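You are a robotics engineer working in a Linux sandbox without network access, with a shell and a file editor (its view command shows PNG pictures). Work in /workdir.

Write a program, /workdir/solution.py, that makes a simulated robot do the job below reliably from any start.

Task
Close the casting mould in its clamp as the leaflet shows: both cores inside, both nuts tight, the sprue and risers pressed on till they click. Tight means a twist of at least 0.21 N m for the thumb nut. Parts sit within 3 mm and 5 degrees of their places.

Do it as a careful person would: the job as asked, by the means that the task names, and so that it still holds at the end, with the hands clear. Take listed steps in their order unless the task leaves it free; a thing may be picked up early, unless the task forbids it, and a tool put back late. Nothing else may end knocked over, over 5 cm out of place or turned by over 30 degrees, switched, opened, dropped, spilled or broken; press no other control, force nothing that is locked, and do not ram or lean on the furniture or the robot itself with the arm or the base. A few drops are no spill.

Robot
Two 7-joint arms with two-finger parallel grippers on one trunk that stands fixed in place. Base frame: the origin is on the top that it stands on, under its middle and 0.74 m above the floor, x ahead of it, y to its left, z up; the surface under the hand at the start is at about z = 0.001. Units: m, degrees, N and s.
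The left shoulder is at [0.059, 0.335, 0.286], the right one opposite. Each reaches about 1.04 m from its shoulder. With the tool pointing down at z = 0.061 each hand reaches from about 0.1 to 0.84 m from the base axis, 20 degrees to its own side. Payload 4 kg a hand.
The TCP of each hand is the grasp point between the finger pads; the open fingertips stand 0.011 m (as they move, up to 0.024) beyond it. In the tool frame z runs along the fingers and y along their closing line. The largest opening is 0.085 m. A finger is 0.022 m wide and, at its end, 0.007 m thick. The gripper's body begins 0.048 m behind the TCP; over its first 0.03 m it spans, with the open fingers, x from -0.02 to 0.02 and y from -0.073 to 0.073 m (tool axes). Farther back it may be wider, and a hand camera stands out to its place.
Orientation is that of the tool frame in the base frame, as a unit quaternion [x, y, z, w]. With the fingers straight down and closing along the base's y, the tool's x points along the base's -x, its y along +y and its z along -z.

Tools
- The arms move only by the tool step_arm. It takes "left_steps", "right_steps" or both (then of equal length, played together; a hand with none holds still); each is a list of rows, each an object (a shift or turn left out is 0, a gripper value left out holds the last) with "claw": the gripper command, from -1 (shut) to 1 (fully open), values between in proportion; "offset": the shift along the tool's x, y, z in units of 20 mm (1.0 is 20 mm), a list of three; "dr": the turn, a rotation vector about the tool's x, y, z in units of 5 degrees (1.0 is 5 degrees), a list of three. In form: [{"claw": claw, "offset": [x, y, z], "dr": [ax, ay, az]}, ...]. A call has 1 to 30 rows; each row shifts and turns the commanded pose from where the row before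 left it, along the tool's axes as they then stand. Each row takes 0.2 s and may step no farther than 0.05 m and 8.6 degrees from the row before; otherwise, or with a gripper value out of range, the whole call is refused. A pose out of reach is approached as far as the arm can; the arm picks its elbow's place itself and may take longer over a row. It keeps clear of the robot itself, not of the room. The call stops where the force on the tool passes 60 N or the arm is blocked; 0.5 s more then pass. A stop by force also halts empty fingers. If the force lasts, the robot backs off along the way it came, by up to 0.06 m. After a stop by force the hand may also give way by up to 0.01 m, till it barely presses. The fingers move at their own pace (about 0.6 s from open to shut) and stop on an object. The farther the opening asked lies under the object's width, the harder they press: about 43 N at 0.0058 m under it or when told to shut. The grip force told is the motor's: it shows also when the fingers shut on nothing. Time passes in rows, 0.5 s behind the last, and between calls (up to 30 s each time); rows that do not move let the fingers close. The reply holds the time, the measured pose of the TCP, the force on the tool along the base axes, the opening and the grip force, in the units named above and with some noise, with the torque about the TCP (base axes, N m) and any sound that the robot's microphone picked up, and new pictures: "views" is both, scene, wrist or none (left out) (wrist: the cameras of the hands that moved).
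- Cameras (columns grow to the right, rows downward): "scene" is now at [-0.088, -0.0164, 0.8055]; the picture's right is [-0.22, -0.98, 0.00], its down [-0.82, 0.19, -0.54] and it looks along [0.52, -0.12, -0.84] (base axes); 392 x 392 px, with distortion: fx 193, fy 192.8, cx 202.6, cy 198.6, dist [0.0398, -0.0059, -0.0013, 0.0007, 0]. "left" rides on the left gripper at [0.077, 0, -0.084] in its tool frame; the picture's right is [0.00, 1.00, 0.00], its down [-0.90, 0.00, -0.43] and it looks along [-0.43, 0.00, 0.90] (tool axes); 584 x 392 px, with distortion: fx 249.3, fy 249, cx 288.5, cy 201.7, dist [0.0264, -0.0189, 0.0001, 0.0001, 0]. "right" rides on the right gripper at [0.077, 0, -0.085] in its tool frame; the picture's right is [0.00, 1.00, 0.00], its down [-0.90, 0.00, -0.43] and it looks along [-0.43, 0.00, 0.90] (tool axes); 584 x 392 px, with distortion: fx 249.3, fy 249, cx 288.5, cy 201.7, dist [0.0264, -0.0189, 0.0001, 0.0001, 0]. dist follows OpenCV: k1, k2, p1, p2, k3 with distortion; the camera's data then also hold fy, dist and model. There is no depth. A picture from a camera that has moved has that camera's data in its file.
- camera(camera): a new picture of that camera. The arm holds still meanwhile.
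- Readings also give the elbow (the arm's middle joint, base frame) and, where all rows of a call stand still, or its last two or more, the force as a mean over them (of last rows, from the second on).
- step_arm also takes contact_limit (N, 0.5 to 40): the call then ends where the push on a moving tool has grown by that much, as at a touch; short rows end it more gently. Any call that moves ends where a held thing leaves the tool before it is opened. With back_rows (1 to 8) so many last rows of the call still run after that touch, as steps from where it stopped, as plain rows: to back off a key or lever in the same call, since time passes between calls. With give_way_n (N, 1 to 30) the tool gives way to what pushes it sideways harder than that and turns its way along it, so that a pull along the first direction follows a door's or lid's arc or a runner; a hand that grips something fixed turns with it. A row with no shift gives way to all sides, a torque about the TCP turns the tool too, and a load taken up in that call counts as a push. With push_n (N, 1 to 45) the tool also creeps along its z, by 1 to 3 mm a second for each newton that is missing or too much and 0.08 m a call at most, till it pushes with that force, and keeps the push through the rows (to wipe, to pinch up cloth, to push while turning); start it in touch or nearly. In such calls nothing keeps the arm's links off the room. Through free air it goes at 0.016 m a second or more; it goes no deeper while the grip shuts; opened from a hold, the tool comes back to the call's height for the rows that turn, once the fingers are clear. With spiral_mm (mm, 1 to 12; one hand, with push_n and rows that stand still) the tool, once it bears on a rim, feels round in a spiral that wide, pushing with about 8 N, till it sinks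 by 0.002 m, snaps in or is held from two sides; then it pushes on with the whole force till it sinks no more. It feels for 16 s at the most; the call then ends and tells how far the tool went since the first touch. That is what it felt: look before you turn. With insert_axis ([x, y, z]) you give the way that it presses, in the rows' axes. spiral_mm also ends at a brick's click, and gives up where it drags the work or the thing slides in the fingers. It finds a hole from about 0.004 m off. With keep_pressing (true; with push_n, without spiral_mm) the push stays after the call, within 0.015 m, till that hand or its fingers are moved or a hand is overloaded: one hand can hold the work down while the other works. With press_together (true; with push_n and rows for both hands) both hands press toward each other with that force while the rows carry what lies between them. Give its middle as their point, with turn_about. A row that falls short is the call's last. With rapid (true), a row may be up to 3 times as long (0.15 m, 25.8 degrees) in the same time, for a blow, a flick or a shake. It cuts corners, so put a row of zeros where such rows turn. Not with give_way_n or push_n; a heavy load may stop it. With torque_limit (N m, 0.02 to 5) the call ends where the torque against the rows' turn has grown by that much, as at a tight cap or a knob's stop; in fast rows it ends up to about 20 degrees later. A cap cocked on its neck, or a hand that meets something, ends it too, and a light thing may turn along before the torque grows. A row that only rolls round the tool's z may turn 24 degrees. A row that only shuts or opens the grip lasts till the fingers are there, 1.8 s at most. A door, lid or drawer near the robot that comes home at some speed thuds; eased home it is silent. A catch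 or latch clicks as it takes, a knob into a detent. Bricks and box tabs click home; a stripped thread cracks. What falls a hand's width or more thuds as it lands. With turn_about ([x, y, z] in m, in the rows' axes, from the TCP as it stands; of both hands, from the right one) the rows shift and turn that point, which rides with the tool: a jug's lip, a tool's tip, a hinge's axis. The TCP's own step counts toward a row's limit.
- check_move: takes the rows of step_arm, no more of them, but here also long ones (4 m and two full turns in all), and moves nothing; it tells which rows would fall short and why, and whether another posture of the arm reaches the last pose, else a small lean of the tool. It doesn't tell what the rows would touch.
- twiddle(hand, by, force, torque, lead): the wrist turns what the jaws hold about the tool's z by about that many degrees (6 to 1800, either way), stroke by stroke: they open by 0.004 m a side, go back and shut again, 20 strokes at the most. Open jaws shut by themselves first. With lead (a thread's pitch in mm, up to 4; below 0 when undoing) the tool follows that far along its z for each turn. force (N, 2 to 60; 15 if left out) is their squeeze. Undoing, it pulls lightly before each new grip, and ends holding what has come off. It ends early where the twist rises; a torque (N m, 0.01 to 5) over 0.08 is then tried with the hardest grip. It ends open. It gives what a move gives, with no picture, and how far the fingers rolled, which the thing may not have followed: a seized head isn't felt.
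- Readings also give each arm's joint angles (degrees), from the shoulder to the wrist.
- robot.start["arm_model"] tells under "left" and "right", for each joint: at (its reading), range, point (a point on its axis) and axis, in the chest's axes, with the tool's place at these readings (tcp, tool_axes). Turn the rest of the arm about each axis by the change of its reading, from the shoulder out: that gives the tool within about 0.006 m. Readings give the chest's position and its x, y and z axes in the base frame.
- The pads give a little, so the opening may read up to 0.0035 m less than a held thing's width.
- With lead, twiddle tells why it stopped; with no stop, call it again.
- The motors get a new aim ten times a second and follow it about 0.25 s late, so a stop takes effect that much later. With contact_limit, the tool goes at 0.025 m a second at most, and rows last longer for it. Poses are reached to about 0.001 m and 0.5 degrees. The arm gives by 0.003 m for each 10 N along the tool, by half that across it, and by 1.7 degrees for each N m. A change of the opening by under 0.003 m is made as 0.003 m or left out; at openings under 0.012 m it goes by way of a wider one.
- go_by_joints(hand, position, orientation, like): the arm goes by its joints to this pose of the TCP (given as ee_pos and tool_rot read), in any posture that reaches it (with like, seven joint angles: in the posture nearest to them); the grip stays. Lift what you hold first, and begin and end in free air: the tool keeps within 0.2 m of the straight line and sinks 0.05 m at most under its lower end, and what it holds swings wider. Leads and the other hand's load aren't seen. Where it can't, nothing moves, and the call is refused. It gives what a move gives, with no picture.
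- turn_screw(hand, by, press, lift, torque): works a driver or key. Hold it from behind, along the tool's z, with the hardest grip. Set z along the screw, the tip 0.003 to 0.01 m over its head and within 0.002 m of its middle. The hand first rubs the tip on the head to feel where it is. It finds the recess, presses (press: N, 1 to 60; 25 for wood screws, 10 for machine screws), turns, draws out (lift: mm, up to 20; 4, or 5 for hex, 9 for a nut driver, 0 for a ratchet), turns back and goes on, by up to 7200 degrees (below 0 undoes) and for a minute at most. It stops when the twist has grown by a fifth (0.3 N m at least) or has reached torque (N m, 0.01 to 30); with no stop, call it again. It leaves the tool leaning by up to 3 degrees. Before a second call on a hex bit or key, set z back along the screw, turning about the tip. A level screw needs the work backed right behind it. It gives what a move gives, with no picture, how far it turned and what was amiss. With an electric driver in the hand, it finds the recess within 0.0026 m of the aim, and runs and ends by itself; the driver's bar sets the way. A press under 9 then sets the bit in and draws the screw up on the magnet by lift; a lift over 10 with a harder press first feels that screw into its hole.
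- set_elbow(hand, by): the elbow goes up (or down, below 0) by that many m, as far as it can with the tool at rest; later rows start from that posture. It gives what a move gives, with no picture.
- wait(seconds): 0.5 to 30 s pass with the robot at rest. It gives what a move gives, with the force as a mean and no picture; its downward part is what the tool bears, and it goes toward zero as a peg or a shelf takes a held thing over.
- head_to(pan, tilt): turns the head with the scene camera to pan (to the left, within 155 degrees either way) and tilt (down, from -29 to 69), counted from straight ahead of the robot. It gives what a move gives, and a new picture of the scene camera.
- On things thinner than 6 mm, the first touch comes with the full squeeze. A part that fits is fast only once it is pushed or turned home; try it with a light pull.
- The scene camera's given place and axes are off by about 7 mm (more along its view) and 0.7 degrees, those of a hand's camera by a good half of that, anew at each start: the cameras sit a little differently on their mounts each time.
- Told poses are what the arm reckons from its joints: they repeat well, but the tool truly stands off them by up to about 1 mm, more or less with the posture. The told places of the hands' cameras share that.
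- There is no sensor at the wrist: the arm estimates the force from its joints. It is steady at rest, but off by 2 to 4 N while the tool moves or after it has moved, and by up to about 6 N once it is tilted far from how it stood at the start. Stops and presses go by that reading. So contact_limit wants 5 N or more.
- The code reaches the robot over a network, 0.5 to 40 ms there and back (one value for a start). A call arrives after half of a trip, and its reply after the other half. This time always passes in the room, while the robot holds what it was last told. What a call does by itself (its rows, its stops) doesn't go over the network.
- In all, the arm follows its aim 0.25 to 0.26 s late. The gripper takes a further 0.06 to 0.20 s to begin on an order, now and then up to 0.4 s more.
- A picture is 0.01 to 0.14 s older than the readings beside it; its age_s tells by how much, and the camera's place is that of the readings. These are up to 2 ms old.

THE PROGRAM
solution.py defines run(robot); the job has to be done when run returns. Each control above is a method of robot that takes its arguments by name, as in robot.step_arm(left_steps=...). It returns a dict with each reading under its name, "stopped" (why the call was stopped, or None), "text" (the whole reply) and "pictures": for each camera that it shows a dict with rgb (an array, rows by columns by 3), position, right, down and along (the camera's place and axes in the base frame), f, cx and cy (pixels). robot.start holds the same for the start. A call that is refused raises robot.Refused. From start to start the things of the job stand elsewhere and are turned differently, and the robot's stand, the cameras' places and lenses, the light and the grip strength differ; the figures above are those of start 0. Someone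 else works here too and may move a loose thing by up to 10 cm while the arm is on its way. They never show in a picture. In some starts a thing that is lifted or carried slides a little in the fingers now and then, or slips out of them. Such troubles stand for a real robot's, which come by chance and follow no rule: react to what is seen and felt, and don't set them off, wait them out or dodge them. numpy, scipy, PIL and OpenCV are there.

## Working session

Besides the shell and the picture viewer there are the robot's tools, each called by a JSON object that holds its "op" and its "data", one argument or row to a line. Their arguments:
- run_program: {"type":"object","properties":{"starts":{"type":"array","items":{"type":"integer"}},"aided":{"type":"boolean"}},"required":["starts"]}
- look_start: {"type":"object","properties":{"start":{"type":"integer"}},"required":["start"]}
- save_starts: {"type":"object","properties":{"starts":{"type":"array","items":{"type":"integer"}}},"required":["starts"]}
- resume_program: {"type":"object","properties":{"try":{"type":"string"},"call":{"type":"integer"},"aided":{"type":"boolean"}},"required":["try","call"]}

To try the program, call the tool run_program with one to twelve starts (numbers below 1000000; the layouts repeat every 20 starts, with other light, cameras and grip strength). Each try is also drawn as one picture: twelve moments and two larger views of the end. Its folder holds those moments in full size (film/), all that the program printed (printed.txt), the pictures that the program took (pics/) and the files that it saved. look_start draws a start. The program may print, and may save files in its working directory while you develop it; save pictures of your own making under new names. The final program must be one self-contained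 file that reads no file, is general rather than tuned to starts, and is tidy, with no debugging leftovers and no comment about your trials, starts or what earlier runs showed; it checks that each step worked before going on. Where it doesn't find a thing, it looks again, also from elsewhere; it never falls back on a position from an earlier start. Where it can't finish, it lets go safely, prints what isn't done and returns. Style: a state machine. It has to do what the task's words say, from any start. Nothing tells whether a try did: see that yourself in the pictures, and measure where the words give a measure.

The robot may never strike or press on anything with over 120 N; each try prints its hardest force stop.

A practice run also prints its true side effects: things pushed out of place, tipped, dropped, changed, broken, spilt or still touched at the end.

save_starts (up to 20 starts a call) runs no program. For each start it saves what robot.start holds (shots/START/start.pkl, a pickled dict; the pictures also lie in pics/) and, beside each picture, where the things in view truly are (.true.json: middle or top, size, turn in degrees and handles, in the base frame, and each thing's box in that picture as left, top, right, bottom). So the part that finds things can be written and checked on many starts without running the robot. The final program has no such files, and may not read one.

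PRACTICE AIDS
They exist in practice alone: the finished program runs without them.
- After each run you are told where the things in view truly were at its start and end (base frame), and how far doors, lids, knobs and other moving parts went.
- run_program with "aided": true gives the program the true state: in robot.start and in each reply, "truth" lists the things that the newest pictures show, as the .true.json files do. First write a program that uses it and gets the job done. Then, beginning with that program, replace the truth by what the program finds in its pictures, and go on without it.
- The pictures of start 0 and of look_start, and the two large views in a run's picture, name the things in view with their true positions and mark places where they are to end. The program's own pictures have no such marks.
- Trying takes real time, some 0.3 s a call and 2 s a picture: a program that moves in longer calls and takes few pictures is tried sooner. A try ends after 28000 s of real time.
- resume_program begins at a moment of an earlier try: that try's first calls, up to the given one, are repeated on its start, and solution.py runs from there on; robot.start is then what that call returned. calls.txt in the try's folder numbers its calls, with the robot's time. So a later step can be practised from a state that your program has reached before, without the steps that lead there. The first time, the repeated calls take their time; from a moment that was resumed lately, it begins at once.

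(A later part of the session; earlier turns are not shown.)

{"op": "run_program", "data": {
  "starts": [12,13,14,15,17,19,20,21,23,36,28,22],
  "aided": true
}}

```text
start 12: the program ran to its end; ended at 709 s after 385 calls; force stops 0; side effects: mould upper is still touched; picture: runs/024_start12/film.png
truly, at the start (base frame, m): lower mould half middle [0.448, -0.005, 0.014], turned -78.0 degrees; window core middle [0.424, 0.124, 0.014], turned -48.0 degrees; window core middle [0.379, 0.137, 0.014], turned 42.0 degrees; upper mould half middle [0.288, 0.153, 0.016], turned 19.0 degrees; clamp bar middle [0.243, -0.077, 0.011], turned 93.0 degrees; thumb nut middle [0.182, -0.14, 0.01], turned 36.0 degrees; vent riser middle [0.261, 0.055, 0.009], turned -128.0 degrees; thumb nut middle [0.384, -0.222, 0.01], turned -77.0 degrees; vent riser middle [0.312, -0.172, 0.009], turned 174.0 degrees; pouring sprue middle [0.427, -0.141, 0.017], turned -166.0 degrees; mould leaflet middle [0.598, -0.007, 0.133], turned -90.0 degrees; model coal wagon middle [0.368, 0.325, 0.016], turned -94.0 degrees; model railway signal middle [0.443, 0.349, 0.028], turned -90.0 degrees; loft floor middle [0.393, -0.346, 0.019], turned -87.0 degrees; sluice gate middle [0.298, -0.326, 0.022], turned -94.0 degrees; short stone wall middle [0.228, -0.301, 0.026], turned 0.0 degrees
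truly, at the end (base frame, m): lower mould half middle [0.338, -0.005, 0.024], turned -90.0 degrees; window core middle [0.339, 0.003, 0.036], turned 0.0 degrees; window core middle [0.342, -0.021, 0.037], turned 90.0 degrees; upper mould half middle [0.285, 0.15, 0.02], turned 18.0 degrees; clamp bar middle [0.243, -0.077, 0.011], turned 93.0 degrees; thumb nut middle [0.182, -0.14, 0.01], turned 36.0 degrees; vent riser middle [0.261, 0.055, 0.009], turned -128.0 degrees; thumb nut middle [0.384, -0.222, 0.01], turned -77.0 degrees; vent riser middle [0.312, -0.172, 0.009], turned 174.0 degrees; pouring sprue middle [0.427, -0.141, 0.017], turned -166.0 degrees; model coal wagon middle [0.368, 0.325, 0.016], turned -94.0 degrees; long brick parapet middle [0.3, 0.37, 0.011], turned -90.0 degrees; long brick parapet middle [0.258, 0.37, 0.011], turned -89.0 degrees; railway track middle [0.203, 0.375, 0.008], turned -91.0 degrees; model railway signal middle [0.443, 0.349, 0.028], turned -90.0 degrees; model steam engine middle [0.368, 0.425, 0.022], turned -85.0 degrees
123 carry: the right arm fell short of its goal (stopped in row 15 (right hand): the held thing left the tool; the commanded pose is now the measured one)
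170 slide core [-0.6 -0.1 17.5] v026
200 examine: no core where one was expected
329 insert: the upper mould half did not go into its seat
358 insert: the upper mould half did not go into its seat
388 insert: the upper mould half did not go into its seat
434 insert: the upper mould half did not go into its seat
464 insert: the upper mould half did not go into its seat
490 insert: the upper mould half did not go into its seat
517 slide upper mould half [0.3 0.  3.1] v073
541 insert: the upper mould half did not go into its seat
566 insert: the upper mould half did not go into its seat
596 insert: the upper mould half did not go into its seat
646 insert: the upper mould half did not go into its seat
650 slide upper mould half [ 0.1 -0.   4.9] v089
675 insert: the upper mould half did not go into its seat
679 slide upper mould half [-0.  0.  4.] v092
704 insert: the upper mould half did not go into its seat
709 give_up: the right arm fell short of its goal (None)
709 Not done: upper mould half not fitted; clamp bar not fitted; thumb nut not fitted; thumb nut not fitted; sprue not fitted; riser not fitted; riser not fitted; nuts not tight

start 13: the program ran to its end; ended at 476 s after 228 calls; force stops 0; side effects: none; picture: runs/024_start13/film.png
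truly, at the start (base frame, m): lower mould half middle [0.241, 0.17, 0.014], turned -56.0 degrees; window core middle [0.336, 0.123, 0.014], turned 28.0 degrees; window core middle [0.413, -0.148, 0.014], turned 7.0 degrees; upper mould half middle [0.162, 0.024, 0.015], turned 37.0 degrees; clamp bar middle [0.197, -0.091, 0.011], turned 12.0 degrees; thumb nut middle [0.295, -0.254, 0.009], turned 146.0 degrees; vent riser middle [0.243, 0.047, 0.009], turned 138.0 degrees; thumb nut middle [0.316, -0.129, 0.01], turned -110.0 degrees; vent riser middle [0.439, 0.055, 0.009], turned 174.0 degrees; pouring sprue middle [0.444, -0.204, 0.017], turned 135.0 degrees; mould leaflet middle [0.597, 0.01, 0.133], turned -89.0 degrees; loft floor middle [0.393, -0.346, 0.019], turned -87.0 degrees; sluice gate middle [0.298, -0.326, 0.022], turned -94.0 degrees; short stone wall middle [0.228, -0.301, 0.026], turned 0.0 degrees; model coal wagon middle [0.368, 0.325, 0.016], turned -94.0 degrees; model railway signal middle [0.443, 0.349, 0.028], turned -90.0 degrees
truly, at the end (base frame, m): lower mould half middle [0.254, 0.176, 0.014], turned -57.0 degrees; window core middle [0.336, 0.123, 0.014], turned 28.0 degrees; window core middle [0.413, -0.148, 0.014], turned 7.0 degrees; upper mould half middle [0.162, 0.024, 0.015], turned 37.0 degrees; clamp bar middle [0.197, -0.091, 0.011], turned 12.0 degrees; thumb nut middle [0.295, -0.254, 0.009], turned 146.0 degrees; vent riser middle [0.243, 0.047, 0.009], turned 138.0 degrees; thumb nut middle [0.316, -0.129, 0.01], turned -110.0 degrees; vent riser middle [0.439, 0.055, 0.009], turned 174.0 degrees; pouring sprue middle [0.444, -0.204, 0.017], turned 135.0 degrees; model poplar tree middle [0.333, -0.461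, 0.039], turned -85.0 degrees; stone window wall middle [0.248, -0.441, 0.026], turned -92.0 degrees; scenic mill base middle [0.323, -0.631, 0.027], turned -90.0 degrees; scenic river base middle [0.343, 0.635, 0.01], turned -90.0 degrees; model steam engine middle [0.368, 0.425, 0.022], turned -85.0 degrees; millstone middle [0.203, -0.561, 0.008], turned -90.0 degrees
46 find_clamp: the left arm fell short of its goal (None)
111 insert: the lower mould half did not go into its seat
141 insert: the lower mould half did not go into its seat
168 slide lower mould half [-0.9 -0.   1.9] v021
194 insert: the lower mould half did not go into its seat
221 insert: the lower mould half did not go into its seat
252 insert: the lower mould half did not go into its seat
300 insert: the lower mould half did not go into its seat
326 insert: the lower mould half did not go into its seat
356 insert: the lower mould half did not go into its seat
405 insert: the lower mould half did not go into its seat
435 insert: the lower mould half did not go into its seat
461 insert: the lower mould half did not go into its seat
476 Not done: lower mould half not fitted; core not fitted; core not fitted; upper mould half not fitted; clamp bar not fitted; thumb nut not fitted; thumb nut not fitted; sprue not fitted; riser not fitted; riser not fitted; nuts not tight

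start 14: the program ran to its end; ended at 930 s after 589 calls; force stops 0; side effects: none; picture: runs/024_start14/film.png
truly, at the start (base frame, m): lower mould half middle [0.245, 0.017, 0.014], turned -85.0 degrees; window core middle [0.314, -0.224, 0.014], turned -40.0 degrees; window core middle [0.441, -0.289, 0.014], turned -150.0 degrees; upper mould half middle [0.433, 0.021, 0.016], turned 4.0 degrees; clamp bar middle [0.206, -0.313, 0.011], turned -129.0 degrees; thumb nut middle [0.238, -0.072, 0.01], turned 164.0 degrees; vent riser middle [0.411, -0.229, 0.009], turned -58.0 degrees; thumb nut middle [0.221, -0.189, 0.01], turned -121.0 degrees; pouring sprue middle [0.32, 0.031, 0.017], turned 38.0 degrees; model poplar tree middle [0.333, -0.561, 0.039], turned -85.0 degrees; mould leaflet middle [0.592, -0.105, 0.133], turned -90.0 degrees; stone window wall middle [0.248, -0.541, 0.026], turned -92.0 degrees; loft floor middle [0.393, -0.446, 0.019], turned -87.0 degrees; sluice gate middle [0.298, -0.426, 0.022], turned -94.0 degrees; stone door wall middle [0.198, -0.541, 0.026], turned -88.0 degrees; watermill leaflet middle [0.592, -0.731, 0.133], turned -90.0 degrees
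truly, at the end (base frame, m): lower mould half middle [0.338, -0.105, 0.024], turned -90.0 degrees; upper mould half middle [0.338, -0.104, 0.046], turned 90.0 degrees; clamp bar middle [0.338, -0.105, 0.069], turned -90.0 degrees; thumb nut middle [0.338, -0.163, 0.078], turned 94.0 degrees; vent riser middle [0.338, -0.078, 0.087], turned -98.0 degrees; thumb nut middle [0.338, -0.047, 0.078], turned 163.0 degrees; vent riser middle [0.338, -0.132, 0.087], turned -53.0 degrees; pouring sprue middle [0.338, -0.105, 0.09], turned -57.0 degrees; model poplar tree middle [0.333, -0.561, 0.039], turned -85.0 degrees; stone window wall middle [0.248, -0.541, 0.026], turned -92.0 degrees; stone door wall middle [0.198, -0.541, 0.026], turned -88.0 degrees; scenic river base middle [0.343, 0.535, 0.01], turned -90.0 degrees; short stone wall middle [0.228, -0.451, 0.026], turned 0.0 degrees; sluice gate middle [0.298, -0.426, 0.022], turned -94.0 degrees; viaduct deck middle [0.213, 0.535, 0.013], turned -90.0 degrees; loft floor middle [0.393, -0.446, 0.019], turned -87.0 degrees
930 The mould is closed.

start 15: the program ran to its end; ended at 107 s after 70 calls; force stops 0; side effects: mould lower is still touched; picture: runs/024_start15/film.png
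truly, at the start (base frame, m): lower mould half middle [0.118, 0.209, 0.014], turned 8.0 degrees; window core middle [0.33, -0.14, 0.014], turned -92.0 degrees; window core middle [0.363, 0.19, 0.014], turned -148.0 degrees; upper mould half middle [0.265, 0.159, 0.016], turned 131.0 degrees; clamp bar middle [0.19, -0.057, 0.011], turned -93.0 degrees; thumb nut middle [0.281, -0.172, 0.01], turned -55.0 degrees; vent riser middle [0.189, 0.078, 0.009], turned -75.0 degrees; thumb nut middle [0.374, -0.05, 0.01], turned 133.0 degrees; vent riser middle [0.215, -0.192, 0.009], turned -3.0 degrees; pouring sprue middle [0.39, 0.107, 0.017], turned -54.0 degrees; model railway signal middle [0.393, 0.349, 0.028], turned -90.0 degrees; model coal wagon middle [0.318, 0.325, 0.016], turned -94.0 degrees; mould leaflet middle [0.549, 0.036, 0.133], turned -91.0 degrees; model lamp post middle [0.393, 0.435, 0.027], turned -90.0 degrees; model steam engine middle [0.318, 0.425, 0.022], turned -85.0 degrees; long brick parapet middle [0.25, 0.37, 0.011], turned -90.0 degrees
truly, at the end (base frame, m): lower mould half middle [0.118, 0.209, 0.197], turned 8.0 degrees; window core middle [0.33, -0.14, 0.014], turned -92.0 degrees; window core middle [0.363, 0.19, 0.014], turned -148.0 degrees; upper mould half middle [0.265, 0.159, 0.016], turned 131.0 degrees; clamp bar middle [0.19, -0.057, 0.011], turned -93.0 degrees; thumb nut middle [0.281, -0.172, 0.01], turned -55.0 degrees; vent riser middle [0.189, 0.078, 0.009], turned -75.0 degrees; thumb nut middle [0.374, -0.05, 0.01], turned 133.0 degrees; vent riser middle [0.215, -0.192, 0.009], turned -3.0 degrees; pouring sprue middle [0.39, 0.107, 0.017], turned -54.0 degrees; railway track middle [0.153, 0.375,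 0.008], turned -91.0 degrees; long brick parapet middle [0.208, 0.37, 0.011], turned -89.0 degrees; long brick parapet middle [0.25, 0.37, 0.011], turned -90.0 degrees; scenic river base middle [0.293, 0.635, 0.01], turned -90.0 degrees; viaduct leaflet middle [0.542, 0.635, 0.133], turned -90.0 degrees; viaduct deck middle [0.163, 0.635, 0.013], turned -90.0 degrees
88 carry: the right arm fell short of its goal (None)
91 carry: the right arm fell short of its goal (None)
93 carry: the right arm fell short of its goal (None)
95 carry: the right arm fell short of its goal (None)
97 carry: the right arm fell short of its goal (None)
98 carry: the right arm fell short of its goal (None)
100 carry: the right arm fell short of its goal (None)
101 carry: the right arm fell short of its goal (None)
102 carry: the right arm fell short of its goal (None)
104 carry: the right arm fell short of its goal (None)
105 carry: the right arm fell short of its goal (None)
107 carry: the right arm fell short of its goal (None)
107 give_up: the right arm fell short of its goal (None)
107 Not done: lower mould half not fitted; core not fitted; core not fitted; upper mould half not fitted; clamp bar not fitted; thumb nut not fitted; thumb nut not fitted; sprue not fitted; riser not fitted; riser not fitted; nuts not tight

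start 17: the program ran to its end; ended at 949 s after 611 calls; force stops 0; side effects: none; picture: runs/024_start17/film.png
truly, at the start (base frame, m): lower mould half middle [0.16, 0.187, 0.014], turned -177.0 degrees; window core middle [0.408, -0.167, 0.014], turned -64.0 degrees; window core middle [0.26, 0.16, 0.014], turned -59.0 degrees; upper mould half middle [0.171, 0.074, 0.015], turned -48.0 degrees; clamp bar middle [0.17, -0.113, 0.011], turned 72.0 degrees; thumb nut middle [0.446, 0.026, 0.01], turned 149.0 degrees; vent riser middle [0.438, 0.097, 0.009], turned -116.0 degrees; thumb nut middle [0.3, -0.109, 0.01], turned -151.0 degrees; vent riser middle [0.256, 0.05, 0.009], turned 113.0 degrees; pouring sprue middle [0.412, -0.082, 0.017], turned 124.0 degrees; mould leaflet middle [0.594, 0.06, 0.133], turned -90.0 degrees; model coal wagon middle [0.368, 0.375, 0.016], turned -94.0 degrees; model railway signal middle [0.443, 0.399, 0.028], turned -90.0 degrees; long brick parapet middle [0.3, 0.42, 0.011], turned -90.0 degrees; long brick parapet middle [0.258, 0.42, 0.011], turned -89.0 degrees; model steam engine middle [0.368, 0.475, 0.022], turned -85.0 degrees
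truly, at the end (base frame, m): lower mould half middle [0.338, 0.045, 0.024], turned -90.0 degrees; upper mould half middle [0.338, 0.046, 0.046], turned -90.0 degrees; clamp bar middle [0.338, 0.045, 0.069], turned 90.0 degrees; thumb nut middle [0.338, 0.103, 0.078], turned 88.0 degrees; vent riser middle [0.338, 0.072, 0.087], turned 69.0 degrees; thumb nut middle [0.338, -0.013, 0.078], turned 109.0 degrees; vent riser middle [0.338, 0.018, 0.087], turned -25.0 degrees; pouring sprue middle [0.338, 0.045, 0.09], turned 52.0 degrees; scenic mill base middle [0.323, -0.581, 0.027], turned -90.0 degrees; model poplar tree middle [0.333, -0.411, 0.039], turned -85.0 degrees; model steam engine middle [0.368, 0.475, 0.022], turned -85.0 degrees; millstone middle [0.203, -0.511, 0.008], turned -90.0 degrees; long brick parapet middle [0.3, 0.42, 0.011], turned -90.0 degrees; scenic river base middle [0.343, 0.685, 0.01], turned -90.0 degrees; long brick parapet middle [0.258, 0.42, 0.011], turned -89.0 degrees; stone window wall middle [0.248, -0.391, 0.026], turned -92.0 degrees
762 carry: the right arm fell short of its goal (stopped in row 5 (right hand): the held thing left the tool; the commanded pose is now the measured one)
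829 slide riser [-0. -0. -2.] v087
948 The mould is closed.

start 19: the program ran to its end; ended at 877 s after 579 calls; force stops 0; side effects: none; picture: runs/024_start19/film.png
truly, at the start (base frame, m): lower mould half middle [0.244, 0.133, 0.014], turned -19.0 degrees; window core middle [0.438, 0.195, 0.014], turned 56.0 degrees; upper mould half middle [0.33, 0.251, 0.016], turned -56.0 degrees; clamp bar middle [0.232, -0.085, 0.011], turned -91.0 degrees; thumb nut middle [0.376, -0.105, 0.01], turned 98.0 degrees; vent riser middle [0.269, 0.042, 0.009], turned 60.0 degrees; thumb nut middle [0.368, -0.165, 0.01], turned 0.0 degrees; vent riser middle [0.288, -0.105, 0.009], turned 132.0 degrees; pouring sprue middle [0.483, -0.12, 0.017], turned -15.0 degrees; model coal wagon middle [0.418, 0.375, 0.016], turned -94.0 degrees; model railway signal middle [0.493, 0.399, 0.028], turned -90.0 degrees; long brick parapet middle [0.35, 0.42, 0.011], turned -90.0 degrees; long brick parapet middle [0.308, 0.42, 0.011], turned -89.0 degrees; sluice gate middle [0.348, -0.276, 0.022], turned -94.0 degrees; loft floor middle [0.443, -0.296, 0.019], turned -87.0 degrees; short stone wall middle [0.278, -0.251, 0.026], turned 0.0 degrees
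truly, at the end (base frame, m): lower mould half middle [0.388, 0.045, 0.024], turned 90.0 degrees; upper mould half middle [0.387, 0.044, 0.046], turned -90.0 degrees; clamp bar middle [0.388, 0.046, 0.069], turned -90.0 degrees; thumb nut middle [0.388, -0.013, 0.078], turned 81.0 degrees; vent riser middle [0.388, 0.019, 0.087], turned -101.0 degrees; thumb nut middle [0.388, 0.103, 0.078], turned -130.0 degrees; vent riser middle [0.388, 0.073, 0.087], turned -4.0 degrees; pouring sprue middle [0.388, 0.046, 0.09], turned 103.0 degrees; scenic mill base middle [0.373, -0.581, 0.027], turned -90.0 degrees; millstone middle [0.253, -0.511, 0.008], turned -90.0 degrees; model poplar tree middle [0.383, -0.411, 0.039], turned -85.0 degrees; model steam engine middle [0.418, 0.475, 0.022], turned -85.0 degrees; stone window wall middle [0.298, -0.391, 0.026], turned -92.0 degrees; long brick parapet middle [0.308, 0.42, 0.011], turned -89.0 degrees; long brick parapet middle [0.35, 0.42, 0.011], turned -90.0 degrees; stone door wall middle [0.248, -0.391, 0.026], turned -88.0 degrees
173 slide core [ 2.2  0.  -0.8] v027
668 slide sprue [ 1.4  0.  -3.3] v067
877 The mould is closed.

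start 20: the program ran to its end; ended at 918 s after 588 calls; force stops 0; side effects: none; picture: runs/024_start20/film.png
truly, at the start (base frame, m): lower mould half middle [0.232, 0.109, 0.014], turned -102.0 degrees; window core middle [0.329, 0.09, 0.014], turned -66.0 degrees; window core middle [0.284, -0.008, 0.014], turned -108.0 degrees; upper mould half middle [0.375, 0.165, 0.016], turned 159.0 degrees; clamp bar middle [0.216, -0.109, 0.011], turned 13.0 degrees; thumb nut middle [0.235, -0.205, 0.01], turned 119.0 degrees; vent riser middle [0.224, 0.021, 0.009], turned -132.0 degrees; thumb nut middle [0.433, -0.127, 0.01], turned -89.0 degrees; vent riser middle [0.419, -0.052, 0.009], turned 176.0 degrees; pouring sprue middle [0.382, -0.233, 0.017], turned -103.0 degrees; mould leaflet middle [0.592, -0.005, 0.133], turned -90.0 degrees; loft floor middle [0.393, -0.346, 0.019], turned -87.0 degrees; sluice gate middle [0.298, -0.326, 0.022], turned -94.0 degrees; short stone wall middle [0.228, -0.301, 0.026], turned 0.0 degrees; model coal wagon middle [0.368, 0.325, 0.016], turned -94.0 degrees; model poplar tree middle [0.333, -0.461, 0.039], turned -85.0 degrees
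truly, at the end (base frame, m): lower mould half middle [0.338, -0.005, 0.024], turned -90.0 degrees; upper mould half middle [0.338, -0.005, 0.046], turned -90.0 degrees; clamp bar middle [0.337, -0.005, 0.069], turned 90.0 degrees; thumb nut middle [0.338, 0.053, 0.078], turned 71.0 degrees; vent riser middle [0.337, -0.032, 0.087], turned -113.0 degrees; thumb nut middle [0.338, -0.063, 0.078], turned 150.0 degrees; vent riser middle [0.337, 0.022, 0.087], turned -113.0 degrees; pouring sprue middle [0.337, -0.005, 0.09], turned -38.0 degrees; model poplar tree middle [0.333, -0.461, 0.039], turned -85.0 degrees; stone window wall middle [0.248, -0.441, 0.026], turned -92.0 degrees; scenic mill base middle [0.323, -0.631, 0.027], turned -90.0 degrees; scenic river base middle [0.343, 0.635, 0.01], turned -90.0 degrees; model steam engine middle [0.368, 0.425, 0.022], turned -85.0 degrees; millstone middle [0.203, -0.561, 0.008], turned -90.0 degrees; stone door wall middle [0.198, -0.441, 0.026], turned -88.0 degrees; viaduct deck middle [0.213, 0.635, 0.013], turned -90.0 degrees
868 slide riser [ 0.9  0.  -1.4] v090
918 The mould is closed.

start 21: the program ran to its end; ended at 1260 s after 519 calls; force stops 0; side effects: none; picture: runs/024_start21/film.png
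truly, at the start (base frame, m): lower mould half middle [0.184, 0.303, 0.014], turned 150.0 degrees; window core middle [0.211, -0.089, 0.014], turned -98.0 degrees; upper mould half middle [0.35, 0.23, 0.016], turned -102.0 degrees; clamp bar middle [0.111, -0.091, 0.011], turned 91.0 degrees; thumb nut middle [0.176, 0.168, 0.01], turned -152.0 degrees; vent riser middle [0.373, 0.095, 0.009], turned 42.0 degrees; thumb nut middle [0.161, 0.038, 0.01], turned -46.0 degrees; vent riser middle [0.373, -0.043, 0.009], turned 37.0 degrees; pouring sprue middle [0.308, -0.085, 0.017], turned 162.0 degrees; mould leaflet middle [0.548, 0.108, 0.133], turned -89.0 degrees; loft floor middle [0.343, -0.246, 0.019], turned -87.0 degrees; sluice gate middle [0.248, -0.226, 0.022], turned -94.0 degrees; short stone wall middle [0.178, -0.201, 0.026], turned 0.0 degrees; model coal wagon middle [0.318, 0.425, 0.016], turned -94.0 degrees; model poplar tree middle [0.283, -0.361, 0.039], turned -85.0 degrees; model railway signal middle [0.393, 0.449, 0.028], turned -90.0 degrees
truly, at the end (base frame, m): lower mould half middle [0.288, 0.095, 0.024], turned -90.0 degrees; upper mould half middle [0.288, 0.096, 0.046], turned -90.0 degrees; clamp bar middle [0.111, -0.091, 0.011], turned 91.0 degrees; thumb nut middle [0.176, 0.168, 0.01], turned -152.0 degrees; vent riser middle [0.373, 0.095, 0.009], turned 42.0 degrees; thumb nut middle [0.161, 0.038, 0.01], turned -46.0 degrees; vent riser middle [0.373, -0.043, 0.009], turned 37.0 degrees; pouring sprue middle [0.308, -0.085, 0.017], turned 162.0 degrees; model steam engine middle [0.318, 0.525, 0.022], turned -85.0 degrees; scenic mill base middle [0.273, -0.531, 0.027], turned -90.0 degrees; watermill leaflet middle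 [0.542, -0.531, 0.133], turned -90.0 degrees; long brick parapet middle [0.25, 0.47, 0.011], turned -90.0 degrees; model coal wagon middle [0.318, 0.425, 0.016], turned -94.0 degrees; model railway signal middle [0.393, 0.449, 0.028], turned -90.0 degrees; long brick parapet middle [0.208, 0.47, 0.011], turned -89.0 degrees; model poplar tree middle [0.283, -0.361, 0.039], turned -85.0 degrees
99 slide lower mould half [0.  0.  6.4] v014
270 examine: no clamp bar where one was expected
333 examine: no clamp bar where one was expected
416 examine: no clamp bar where one was expected
512 survey: no clamp bar is to be seen
600 examine: no clamp bar where one was expected
700 examine: no clamp bar where one was expected
792 survey: no clamp bar is to be seen
877 examine: no clamp bar where one was expected
967 examine: no clamp bar where one was expected
1073 examine: no clamp bar where one was expected
1164 examine: no clamp bar where one was expected
1245 survey: no clamp bar is to be seen
1260 Not done: clamp bar not fitted; thumb nut not fitted; thumb nut not fitted; sprue not fitted; riser not fitted; riser not fitted; nuts not tight

start 23: the program ran to its end; ended at 899 s after 575 calls; force stops 0; side effects: none; picture: runs/024_start23/film.png
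truly, at the start (base frame, m): lower mould half middle [0.233, 0.102, 0.014], turned 128.0 degrees; window core middle [0.422, -0.043, 0.014], turned -68.0 degrees; upper mould half middle [0.399, 0.151, 0.016], turned 28.0 degrees; clamp bar middle [0.246, -0.13, 0.011], turned -101.0 degrees; thumb nut middle [0.165, -0.22, 0.01], turned 99.0 degrees; vent riser middle [0.325, -0.141, 0.009], turned -24.0 degrees; thumb nut middle [0.263, 0.02, 0.01], turned -71.0 degrees; vent riser middle [0.306, 0.088, 0.009], turned 173.0 degrees; pouring sprue middle [0.381, -0.149, 0.017], turned -98.0 degrees; mould leaflet middle [0.592, -0.005, 0.133], turned -90.0 degrees; model railway signal middle [0.443, 0.349, 0.028], turned -90.0 degrees; model coal wagon middle [0.368, 0.325, 0.016], turned -94.0 degrees; model lamp post middle [0.443, 0.435, 0.027], turned -90.0 degrees; model steam engine middle [0.368, 0.425, 0.022], turned -85.0 degrees; sluice gate middle [0.298, -0.326, 0.022], turned -94.0 degrees; long brick parapet middle [0.3, 0.37, 0.011], turned -90.0 degrees
truly, at the end (base frame, m): lower mould half middle [0.338, -0.005, 0.024], turned 90.0 degrees; upper mould half middle [0.338, -0.005, 0.046], turned 89.0 degrees; clamp bar middle [0.337, -0.005, 0.069], turned -90.0 degrees; thumb nut middle [0.338, -0.063, 0.078], turned 88.0 degrees; vent riser middle [0.337, 0.022, 0.087], turned -69.0 degrees; thumb nut middle [0.338, 0.053, 0.078], turned -150.0 degrees; vent riser middle [0.337, -0.032, 0.087], turned -113.0 degrees; pouring sprue middle [0.337, -0.005, 0.09], turned -42.0 degrees; model poplar tree middle [0.333, -0.461, 0.039], turned -85.0 degrees; stone window wall middle [0.248, -0.441, 0.026], turned -92.0 degrees; scenic mill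 base middle [0.323, -0.631, 0.027], turned -90.0 degrees; scenic river base middle [0.343, 0.635, 0.01], turned -90.0 degrees; millstone middle [0.203, -0.561, 0.008], turned -90.0 degrees; stone door wall middle [0.198, -0.441, 0.026], turned -88.0 degrees; model steam engine middle [0.368, 0.425, 0.022], turned -85.0 degrees; viaduct deck middle [0.213, 0.635, 0.013], turned -90.0 degrees
899 The mould is closed.

start 36: the program ran to its end; ended at 928 s after 597 calls; force stops 0; side effects: none; picture: runs/024_start36/film.png
truly, at the start (base frame, m): lower mould half middle [0.391, 0.119, 0.014], turned -102.0 degrees; window core middle [0.315, -0.098, 0.014], turned 162.0 degrees; window core middle [0.348, 0.238, 0.014], turned -100.0 degrees; upper mould half middle [0.191, 0.19, 0.016], turned 154.0 degrees; clamp bar middle [0.121, -0.124, 0.011], turned -138.0 degrees; thumb nut middle [0.4, -0.03, 0.01], turned 86.0 degrees; vent riser middle [0.164, 0.031, 0.009], turned 179.0 degrees; thumb nut middle [0.297, 0.188, 0.01], turned 123.0 degrees; vent riser middle [0.355, 0.027, 0.009], turned 106.0 degrees; pouring sprue middle [0.228, -0.009, 0.017], turned -11.0 degrees; model railway signal middle [0.393, 0.399, 0.028], turned -90.0 degrees; mould leaflet middle [0.547, 0.089, 0.133], turned -89.0 degrees; model coal wagon middle [0.318, 0.375, 0.016], turned -94.0 degrees; model lamp post middle [0.393, 0.485, 0.027], turned -90.0 degrees; model steam engine middle [0.318, 0.475, 0.022], turned -85.0 degrees; long brick parapet middle [0.25, 0.42, 0.011], turned -90.0 degrees
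truly, at the end (base frame, m): lower mould half middle [0.288, 0.045, 0.024], turned -90.0 degrees; upper mould half middle [0.288, 0.045, 0.046], turned 90.0 degrees; clamp bar middle [0.288, 0.044, 0.069], turned -90.0 degrees; thumb nut middle [0.288, 0.103, 0.078], turned -17.0 degrees; vent riser middle [0.288, 0.017, 0.087], turned 22.0 degrees; thumb nut middle [0.288, -0.013, 0.078], turned 16.0 degrees; vent riser middle [0.288, 0.071, 0.087], turned -23.0 degrees; pouring sprue middle [0.288, 0.044, 0.09], turned 80.0 degrees; model steam engine middle [0.318, 0.475, 0.022], turned -85.0 degrees; scenic mill base middle [0.273, -0.581, 0.027], turned -90.0 degrees; model poplar tree middle [0.283, -0.411, 0.039], turned -85.0 degrees; watermill leaflet middle [0.542, -0.581, 0.133], turned -90.0 degrees; model lamp post middle [0.393, 0.485, 0.027], turned -90.0 degrees; long brick parapet middle [0.25, 0.42, 0.011], turned -90.0 degrees; scenic river base middle [0.293, 0.685, 0.01], turned -90.0 degrees; viaduct leaflet middle [0.542, 0.685, 0.133], turned -90.0 degrees
928 The mould is closed.

start 28: the program ran to its end; ended at 1004 s after 639 calls; force stops 0; side effects: none; picture: runs/024_start28/film.png
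truly, at the start (base frame, m): lower mould half middle [0.29, 0.128, 0.014], turned -30.0 degrees; window core middle [0.403, -0.241, 0.014], turned 66.0 degrees; window core middle [0.49, -0.112, 0.014], turned -54.0 degrees; upper mould half middle [0.444, 0.115, 0.016], turned 13.0 degrees; clamp bar middle [0.227, -0.167, 0.011], turned -7.0 degrees; thumb nut middle [0.463, 0.046, 0.01], turned -157.0 degrees; vent riser middle [0.489, -0.039, 0.009], turned 40.0 degrees; thumb nut middle [0.28, -0.084, 0.01], turned -174.0 degrees; vent riser middle [0.439, -0.075, 0.009], turned -122.0 degrees; pouring sprue middle [0.44, -0.18, 0.017], turned -176.0 degrees; loft floor middle [0.443, -0.396, 0.019], turned -87.0 degrees; sluice gate middle [0.348, -0.376, 0.022], turned -94.0 degrees; short stone wall middle [0.278, -0.351, 0.026], turned 0.0 degrees; short stone wall middle [0.278, -0.401, 0.026], turned 0.0 degrees; model poplar tree middle [0.383, -0.511, 0.039], turned -85.0 degrees; model coal wagon middle [0.418, 0.275, 0.016], turned -94.0 degrees
truly, at the end (base frame, m): lower mould half middle [0.388, -0.055, 0.024], turned -90.0 degrees; upper mould half middle [0.388, -0.054, 0.046], turned 90.0 degrees; clamp bar middle [0.388, -0.056, 0.069], turned -90.0 degrees; thumb nut middle [0.388, 0.003, 0.078], turned 120.0 degrees; vent riser middle [0.388, -0.029, 0.087], turned -36.0 degrees; thumb nut middle [0.388, -0.113, 0.078], turned 115.0 degrees; vent riser middle [0.388, -0.083, 0.087], turned -34.0 degrees; pouring sprue middle [0.388, -0.056, 0.09], turned -53.0 degrees; model poplar tree middle [0.383, -0.511, 0.039], turned -85.0 degrees; stone window wall middle [0.298, -0.491, 0.026], turned -92.0 degrees; stone door wall middle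 [0.248, -0.491, 0.026], turned -88.0 degrees; viaduct deck middle [0.263, 0.585, 0.013], turned -90.0 degrees; scenic river base middle [0.393, 0.585, 0.01], turned -90.0 degrees; millstone middle [0.253, -0.611, 0.008], turned -90.0 degrees; short stone wall middle [0.278, -0.401, 0.026], turned 0.0 degrees; scenic mill base middle [0.373, -0.681, 0.027], turned -90.0 degrees
1004 The mould is closed.

start 22: the program ran to its end; ended at 909 s after 577 calls; force stops 0; side effects: none; picture: runs/024_start22/film.png
truly, at the start (base frame, m): lower mould half middle [0.177, 0.153, 0.014], turned 145.0 degrees; window core middle [0.389, 0.003, 0.014], turned 31.0 degrees; window core middle [0.262, 0.137, 0.014], turned -111.0 degrees; upper mould half middle [0.374, 0.16, 0.016], turned -79.0 degrees; clamp bar middle [0.22, -0.177, 0.011], turned 159.0 degrees; thumb nut middle [0.366, -0.173, 0.01], turned -128.0 degrees; vent riser middle [0.278, -0.084, 0.009], turned -77.0 degrees; thumb nut middle [0.455, -0.157, 0.01], turned -153.0 degrees; vent riser middle [0.44, -0.065, 0.009], turned 2.0 degrees; pouring sprue middle [0.225, -0.031, 0.017], turned -21.0 degrees; mould leaflet middle [0.596, -0.009, 0.133], turned -91.0 degrees; model coal wagon middle [0.368, 0.325, 0.016], turned -94.0 degrees; model railway signal middle [0.443, 0.349, 0.028], turned -90.0 degrees; long brick parapet middle [0.3, 0.37, 0.011], turned -90.0 degrees; loft floor middle [0.393, -0.346, 0.019], turned -87.0 degrees; sluice gate middle [0.298, -0.326, 0.022], turned -94.0 degrees
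truly, at the end (base frame, m): lower mould half middle [0.338, -0.005, 0.024], turned 90.0 degrees; upper mould half middle [0.338, -0.005, 0.046], turned -90.0 degrees; clamp bar middle [0.338, -0.005, 0.069], turned 90.0 degrees; thumb nut middle [0.338, -0.063, 0.078], turned -144.0 degrees; vent riser middle [0.338, -0.032, 0.087], turned 110.0 degrees; thumb nut middle [0.338, 0.053, 0.078], turned -162.0 degrees; vent riser middle [0.338, 0.022, 0.087], turned -68.0 degrees; pouring sprue middle [0.338, -0.005, 0.09], turned -41.0 degrees; model poplar tree middle [0.333, -0.461, 0.039], turned -85.0 degrees; stone window wall middle [0.248, -0.441, 0.026], turned -92.0 degrees; scenic mill base middle [0.323, -0.631, 0.027], turned -90.0 degrees; scenic river base middle [0.343, 0.635, 0.01], turned -90.0 degrees; millstone middle [0.203, -0.561, 0.008], turned -90.0 degrees; model steam engine middle [0.368, 0.425, 0.022], turned -85.0 degrees; stone door wall middle [0.198, -0.441, 0.026], turned -88.0 degrees; viaduct deck middle [0.213, 0.635, 0.013], turned -90.0 degrees
809 examine: no riser where one was expected
909 The mould is closed.
```

```bash
cd /workdir; echo == 13; head -42 runs/024_start13/log.txt | cut -c1-420; echo == 15; sed -n 1,32p runs/024_start15/log.txt | cut -c1-620
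```

```text
== 13
   0.0 prepare l 
  17.6 find_clamp l 
  37.0     mount [ 77.65 -17.64 -90.43] [0.63 3.94 2.11] [332.3 -5.0 2.0] y89.8 l0.0 0.44
  46.2     SHORT [197.8 296.1 323.1] y-179.9 l179.7 [  0.14 -16.12 196.24] -> ['[197.8 296.1 323.1] y-179.9 l179.7', '[226.7 278.5 122.0] y-63.6 l180.0', '[226.7 278.5 122.0] y-63.6 l180.0'] [  0.18 -18.55 314.95] at [224.8 278.6 132.7] y-69.4 l179.6 [-88.0, -14.4, -87.7, 145.1, -23.5, 38.3, -91.1] [0.0451, 0.2192, 0.692] ['left hand out of reach, approached as far as the arm can: row 15 (row 15: joint 4 at its end (
  46.2 !! find_clamp: the left arm fell short of its goal (None)
  46.2 recover l lower mould half
  48.2 survey l lower mould half
  61.2     loose lower 0.99 (239 167) l0, riser 0.89 (240 43) l94, upper 0.87 (158 21) l0, clamp 0.65 (193 -95) l0, thumb 0.34 (47 -35) l90, core 0.32 (200 312) l90 cpu 8.4 v007
  61.2 examine r lower mould half
  74.5     target lower 1.00 [246.1 168.8 2.9] y123.7 l0.1 cpu 1.0 v008 TRUE-est [-5.07  1.2  -0.87] tilt 0
  74.5 choose r lower mould half
  74.5     plan r cost 128 op 64 tw 236>185 tilt 0 seat cpu 0.4
  74.5 approach r lower mould half
  78.2     fit1 lower 0.98/1.00 [246.2 169.6 2.5] y123.7 l0.1 moved [ 0.18  0.78 -0.34] v009 TRUE-est [-5.25  0.43 -0.53] tilt 0
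  78.2     fit2 lower 0.88/0.89 [246.3 169.1 1.8] y123.7 l0.1 moved [ 0.07 -0.54 -0.73] v009 TRUE-est [-5.32  0.97  0.2 ] tilt 0
  78.2     fit2 lower 0.86/0.87 [246.4 169.0 1.6] y123.7 l0.3 moved [ 0.1  -0.58 -0.9 ] v009 TRUE-est [-5.35  1.01  0.38] tilt 0
  79.6 grasp r lower mould half
  81.4       {'contact_limit': 9} [255.6 155.0 32.3] y-56.2 l179.9 F [0.9, 1.8, 0.4] T [-0.28, 0.15, 0.02] op 0.064 0.0  
  83.0     held [16.37 -0.63 31.71] change [ 0.41 -0.63 -0.05] [-0.01 -0.1   0.05] v010 TRUE-est [-2.19  3.2   0.15] tilt 0
  83.0 carry r lower mould half
  87.8 align r lower mould half
  87.8     slide [16.37 -0.64 31.21] change [ 0.   -0.01 -0.49] [-0.   -0.05 -0.  ] v011 TRUE-est [ 0.88  3.75 -0.13] tilt 0
  87.8     fit1 clamp 0.02/0.17 [217.7 296.4 2.0] y80.8 l0.0 moved [-0.04 -0.02 -0.  ] v011 
  90.8 insert r lower mould half
  92.7       {'contact_limit': 6} [215.7 280.2 44.8] y-99.0 l179.7 F [0.6, 0.1, -1.1] T [-0.12, 0.17, 0.09] op 0.0481 40.2  stopped in row 7 (right hand): the force on the tool changed by as much as was asked
  93.8       {'push_n': 10} [215.6 280.6 44.8] y-99.4 l179.7 F [-1.6, -3.1, 11.6] T [-0.47, 0.05, 0.06] op 0.0481 41.1  
  93.8     slide [16.37 -0.64 31.18] change [ 0.   -0.01 -0.03] [-0.   -0.04 -0.  ] v012 TRUE-est [1.43 4.01 0.31] tilt 0
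 110.7       {'push_n': 10, 'spiral_mm': 3} [209.3 281.2 44.8] y-100.1 l179.8 F [3.9, -2.7, 8.3] T [-0.2, 0.49, 0.01] op 0.0481 40.3  the right tool went since the first touch: [-0.0065, 0.0006, 0.0001]
 110.7     slide [16.38 -0.65 31.19] change [ 0.   -0.    0.01] [-0.   -0.03 -0.  ] v013 TRUE-est [1.44 3.46 0.34] tilt 0
 110.7 !! insert: the lower mould half did not go into its seat
 110.7 recover r lower mould half
 111.8 carry r lower mould half
 115.5 align r lower mould half
 115.5     slide [16.38 -0.65 31.2 ] change [ 0.01 -0.    0.02] [-0.   -0.03  0.  ] v014 TRUE-est [ 1.39  3.78 -0.27] tilt 0
 115.5     fit1 clamp 0.03/0.15 [217.8 296.5 2.0] y80.6 l0.0 moved [ 0.03  0.12 -0.  ] v014 
 121.1 insert r lower mould half
 123.1       {'contact_limit': 6} [216.5 279.9 44.9] y-99.5 l179.7 F [0.3, 2.6, -0.5] T [-0.44, 0.1, -0.02] op 0.0481 40.8  stopped in row 7 (right hand): the force on the tool changed by as much as was asked
 124.2       {'push_n': 10} [216.6 280.2 44.8] y-99.4 l179.7 F [-0.5, -1.4, 9.6] T [-0.57, 0.21, 0.03] op 0.0481 40.5  
 124.2     slide [16.39 -0.66 31.22] change [ 0.01 -0.01  0.01] [-0.   -0.03 -0.  ] v015 TRUE-est [1.44 3.43 0.4 ] tilt 0
 141.1       {'push_n': 10, 'spiral_mm': 3} [218.1 278.7 45.1] y-102.1 l179.5 F [-1.2, 1.0, 7.0] T [-0.3, 0.35, 0.02] op 0.0481 40.3  the right tool went since the first touch: [0.0013, -0.0017, 0.0001]
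 141.1     slide [16.4  -0.67 31.24] change [ 0.01 -0.01  0.02] [-0.   -0.03 -0.  ] v016 TRUE-est [ 1.04  3.91 -0.01] tilt 0
 141.1 !! insert: the lower mould half did not go into its seat
== 15
   0.0 prepare l 
  19.2 find_clamp l 
  39.0     mount [ 82.2   -0.79 -85.54] [0.07 0.08 0.2 ] [287.9 -5.2 2.0] y89.4 l0.0 0.90
  60.4     mount [ 76.04   2.96 -79.52] [-0.27  0.14  0.42] [287.6 -5.1 2.0] y89.6 l0.0 0.89
  60.4     mat [-170.  150. -238.  238.]
  60.4 survey r lower mould half
  66.7     loose core 1.00 (329 -140) l0, thumb 1.00 (373 -50) l0, upper 0.96 (266 160) l0, thumb 0.90 (279 -171) l0, core 0.84 (364 190) l0, clamp 0.81 (190 -55) l0, riser 0.77 (212 -190) l94, sprue 0.75 (390 107) l90, riser 0.72 (189 80) l94, lower 0.57 (119 211) l0, core 0.42 (158 285) l90, core 0.25 (168 242) l90 cpu 6.8 v010
  66.7 examine r lower mould half
  77.6     fit1 core 0.35/0.64 [156.9 239.8 8.5] y0.3 l90.0 moved [ 0.24 -1.65  0.  ] v011 TRUE-est [194.58 -49.9    5.46] tilt 0
  77.6     target lower 1.00 [118.6 207.9 1.8] y7.8 l0.1 cpu 0.8 v011 TRUE-est [-0.58  1.08  0.17] tilt 0
  77.6 choose r lower mould half
  77.6     plan r cost 85 op 64 tw 104>214 tilt 0 seat cpu 0.1
  77.6 approach r lower mould half
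  81.9     fit1 lower 0.91/0.96 [118.6 208.4 1.8] y7.7 l0.1 moved [ 0.01  0.47 -0.05] v012 TRUE-est [-0.6   0.61  0.22] tilt 0
  81.9     fit2 lower 0.93/0.98 [118.6 208.2 1.8] y7.8 l0.1 moved [-0.03 -0.16 -0.01] v012 TRUE-est [-0.57  0.77  0.23] tilt 0
  81.9     fit2 lower 0.93/0.98 [118.5 208.3 1.7] y7.7 l0.3 moved [-0.05 -0.13 -0.05] v012 TRUE-est [-0.54  0.74  0.27] tilt 0
  81.9 grasp r lower mould half
  83.8       {'contact_limit': 9} [118.7 208.2 30.9] y-171.9 l179.8 F [-0.5, -2.2, -0.1] T [0.23, -0.29, -0.16] op 0.0641 0.0  
  85.2     held [-0.22  0.18 29.5 ] change [-0.08  0.18 -0.13] [-0.   -0.05  0.41] v013 TRUE-est [-0.5   0.79  0.1 ] tilt 0
  85.2 carry r lower mould half
  88.3     SHORT [118.6 208.3 45.8] y-171.9 l179.9 [  0.55  83.89 104.26] -> ['[118.6 208.3 242.1] y-171.9 l179.9', '[287.7 -5.0 242.1] y-90.2 l180.0', '[287.7 -5.0 59.5] y-90.2 l180.0'] [  0.4   55.38 214.45] at [118.2 208.9 214.5] y-171.9 l180.0 [77.1, 36.4, -12.1, 73.2, 7.6, 71.1, -81.1] [0.1208, -0.089, 0.6253] ['right hand out of reach, approached as far as the arm can: row 7 (row 7: the arm would meet the other arm; short by 0.028 m and 0.0 degrees)', "right joints allow a turn about the tool's z of: [120.0, -10.0]"]
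  88.3 !! carry: the right arm fell short of its goal (None)
  88.3 recover r lower mould half
  89.2 carry r lower mould half
  90.6     SHORT [118.4 208.9 214.2] y-171.9 l179.9 [  0.55  83.91 104.23] -> ['[118.4 208.9 242.1] y-171.9 l179.9', '[287.7 -5.0 242.1] y-90.2 l180.0', '[287.7 -5.0 59.5] y-90.2 l180.0'] [  0.4   55.38 214.45] at [118.4 208.9 214.2] y-171.9 l179.9 [77.1, 36.5, -12.1, 73.3, 7.6, 71.0, -81.1] [0.1208, -0.089, 0.6253] ['right hand out of reach, approached as far as the arm can: row 1 (row 1: the arm would meet the other arm; short by 0.028 m and 0.0 degrees)', "right joints allow a turn about the tool's z of: [120.0, -10.0]"]
  90.6 !! carry: the right arm fell short of its goal (None)
  90.6 recover r lower mould half
  91.5 carry r lower mould half
  92.9     SHORT [118.4 208.9 214.2] y-171.9 l179.9 [  0.55  83.91 104.23] -> ['[118.4 208.9 242.1] y-171.9 l179.9', '[287.7 -5.0 242.1] y-90.2 l180.0', '[287.7 -5.0 59.5] y-90.2 l180.0'] [  0.4   55.38 214.45] at [118.4 208.9 214.2] y-171.9 l179.9 [77.1, 36.5, -12.1, 73.3, 7.6, 71.1, -81.1] [0.1208, -0.089, 0.6253] ['right hand out of reach, approached as far as the arm can: row 1 (row 1: the arm would meet the other arm; short by 0.028 m and 0.0 degrees)', "right joints allow a turn about the tool's z of: [120.0, -10.0]"]
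  92.9 !! carry: the right arm fell short of its goal (None)
  92.9 recover r lower mould half
  93.8 carry r lower mould half
```

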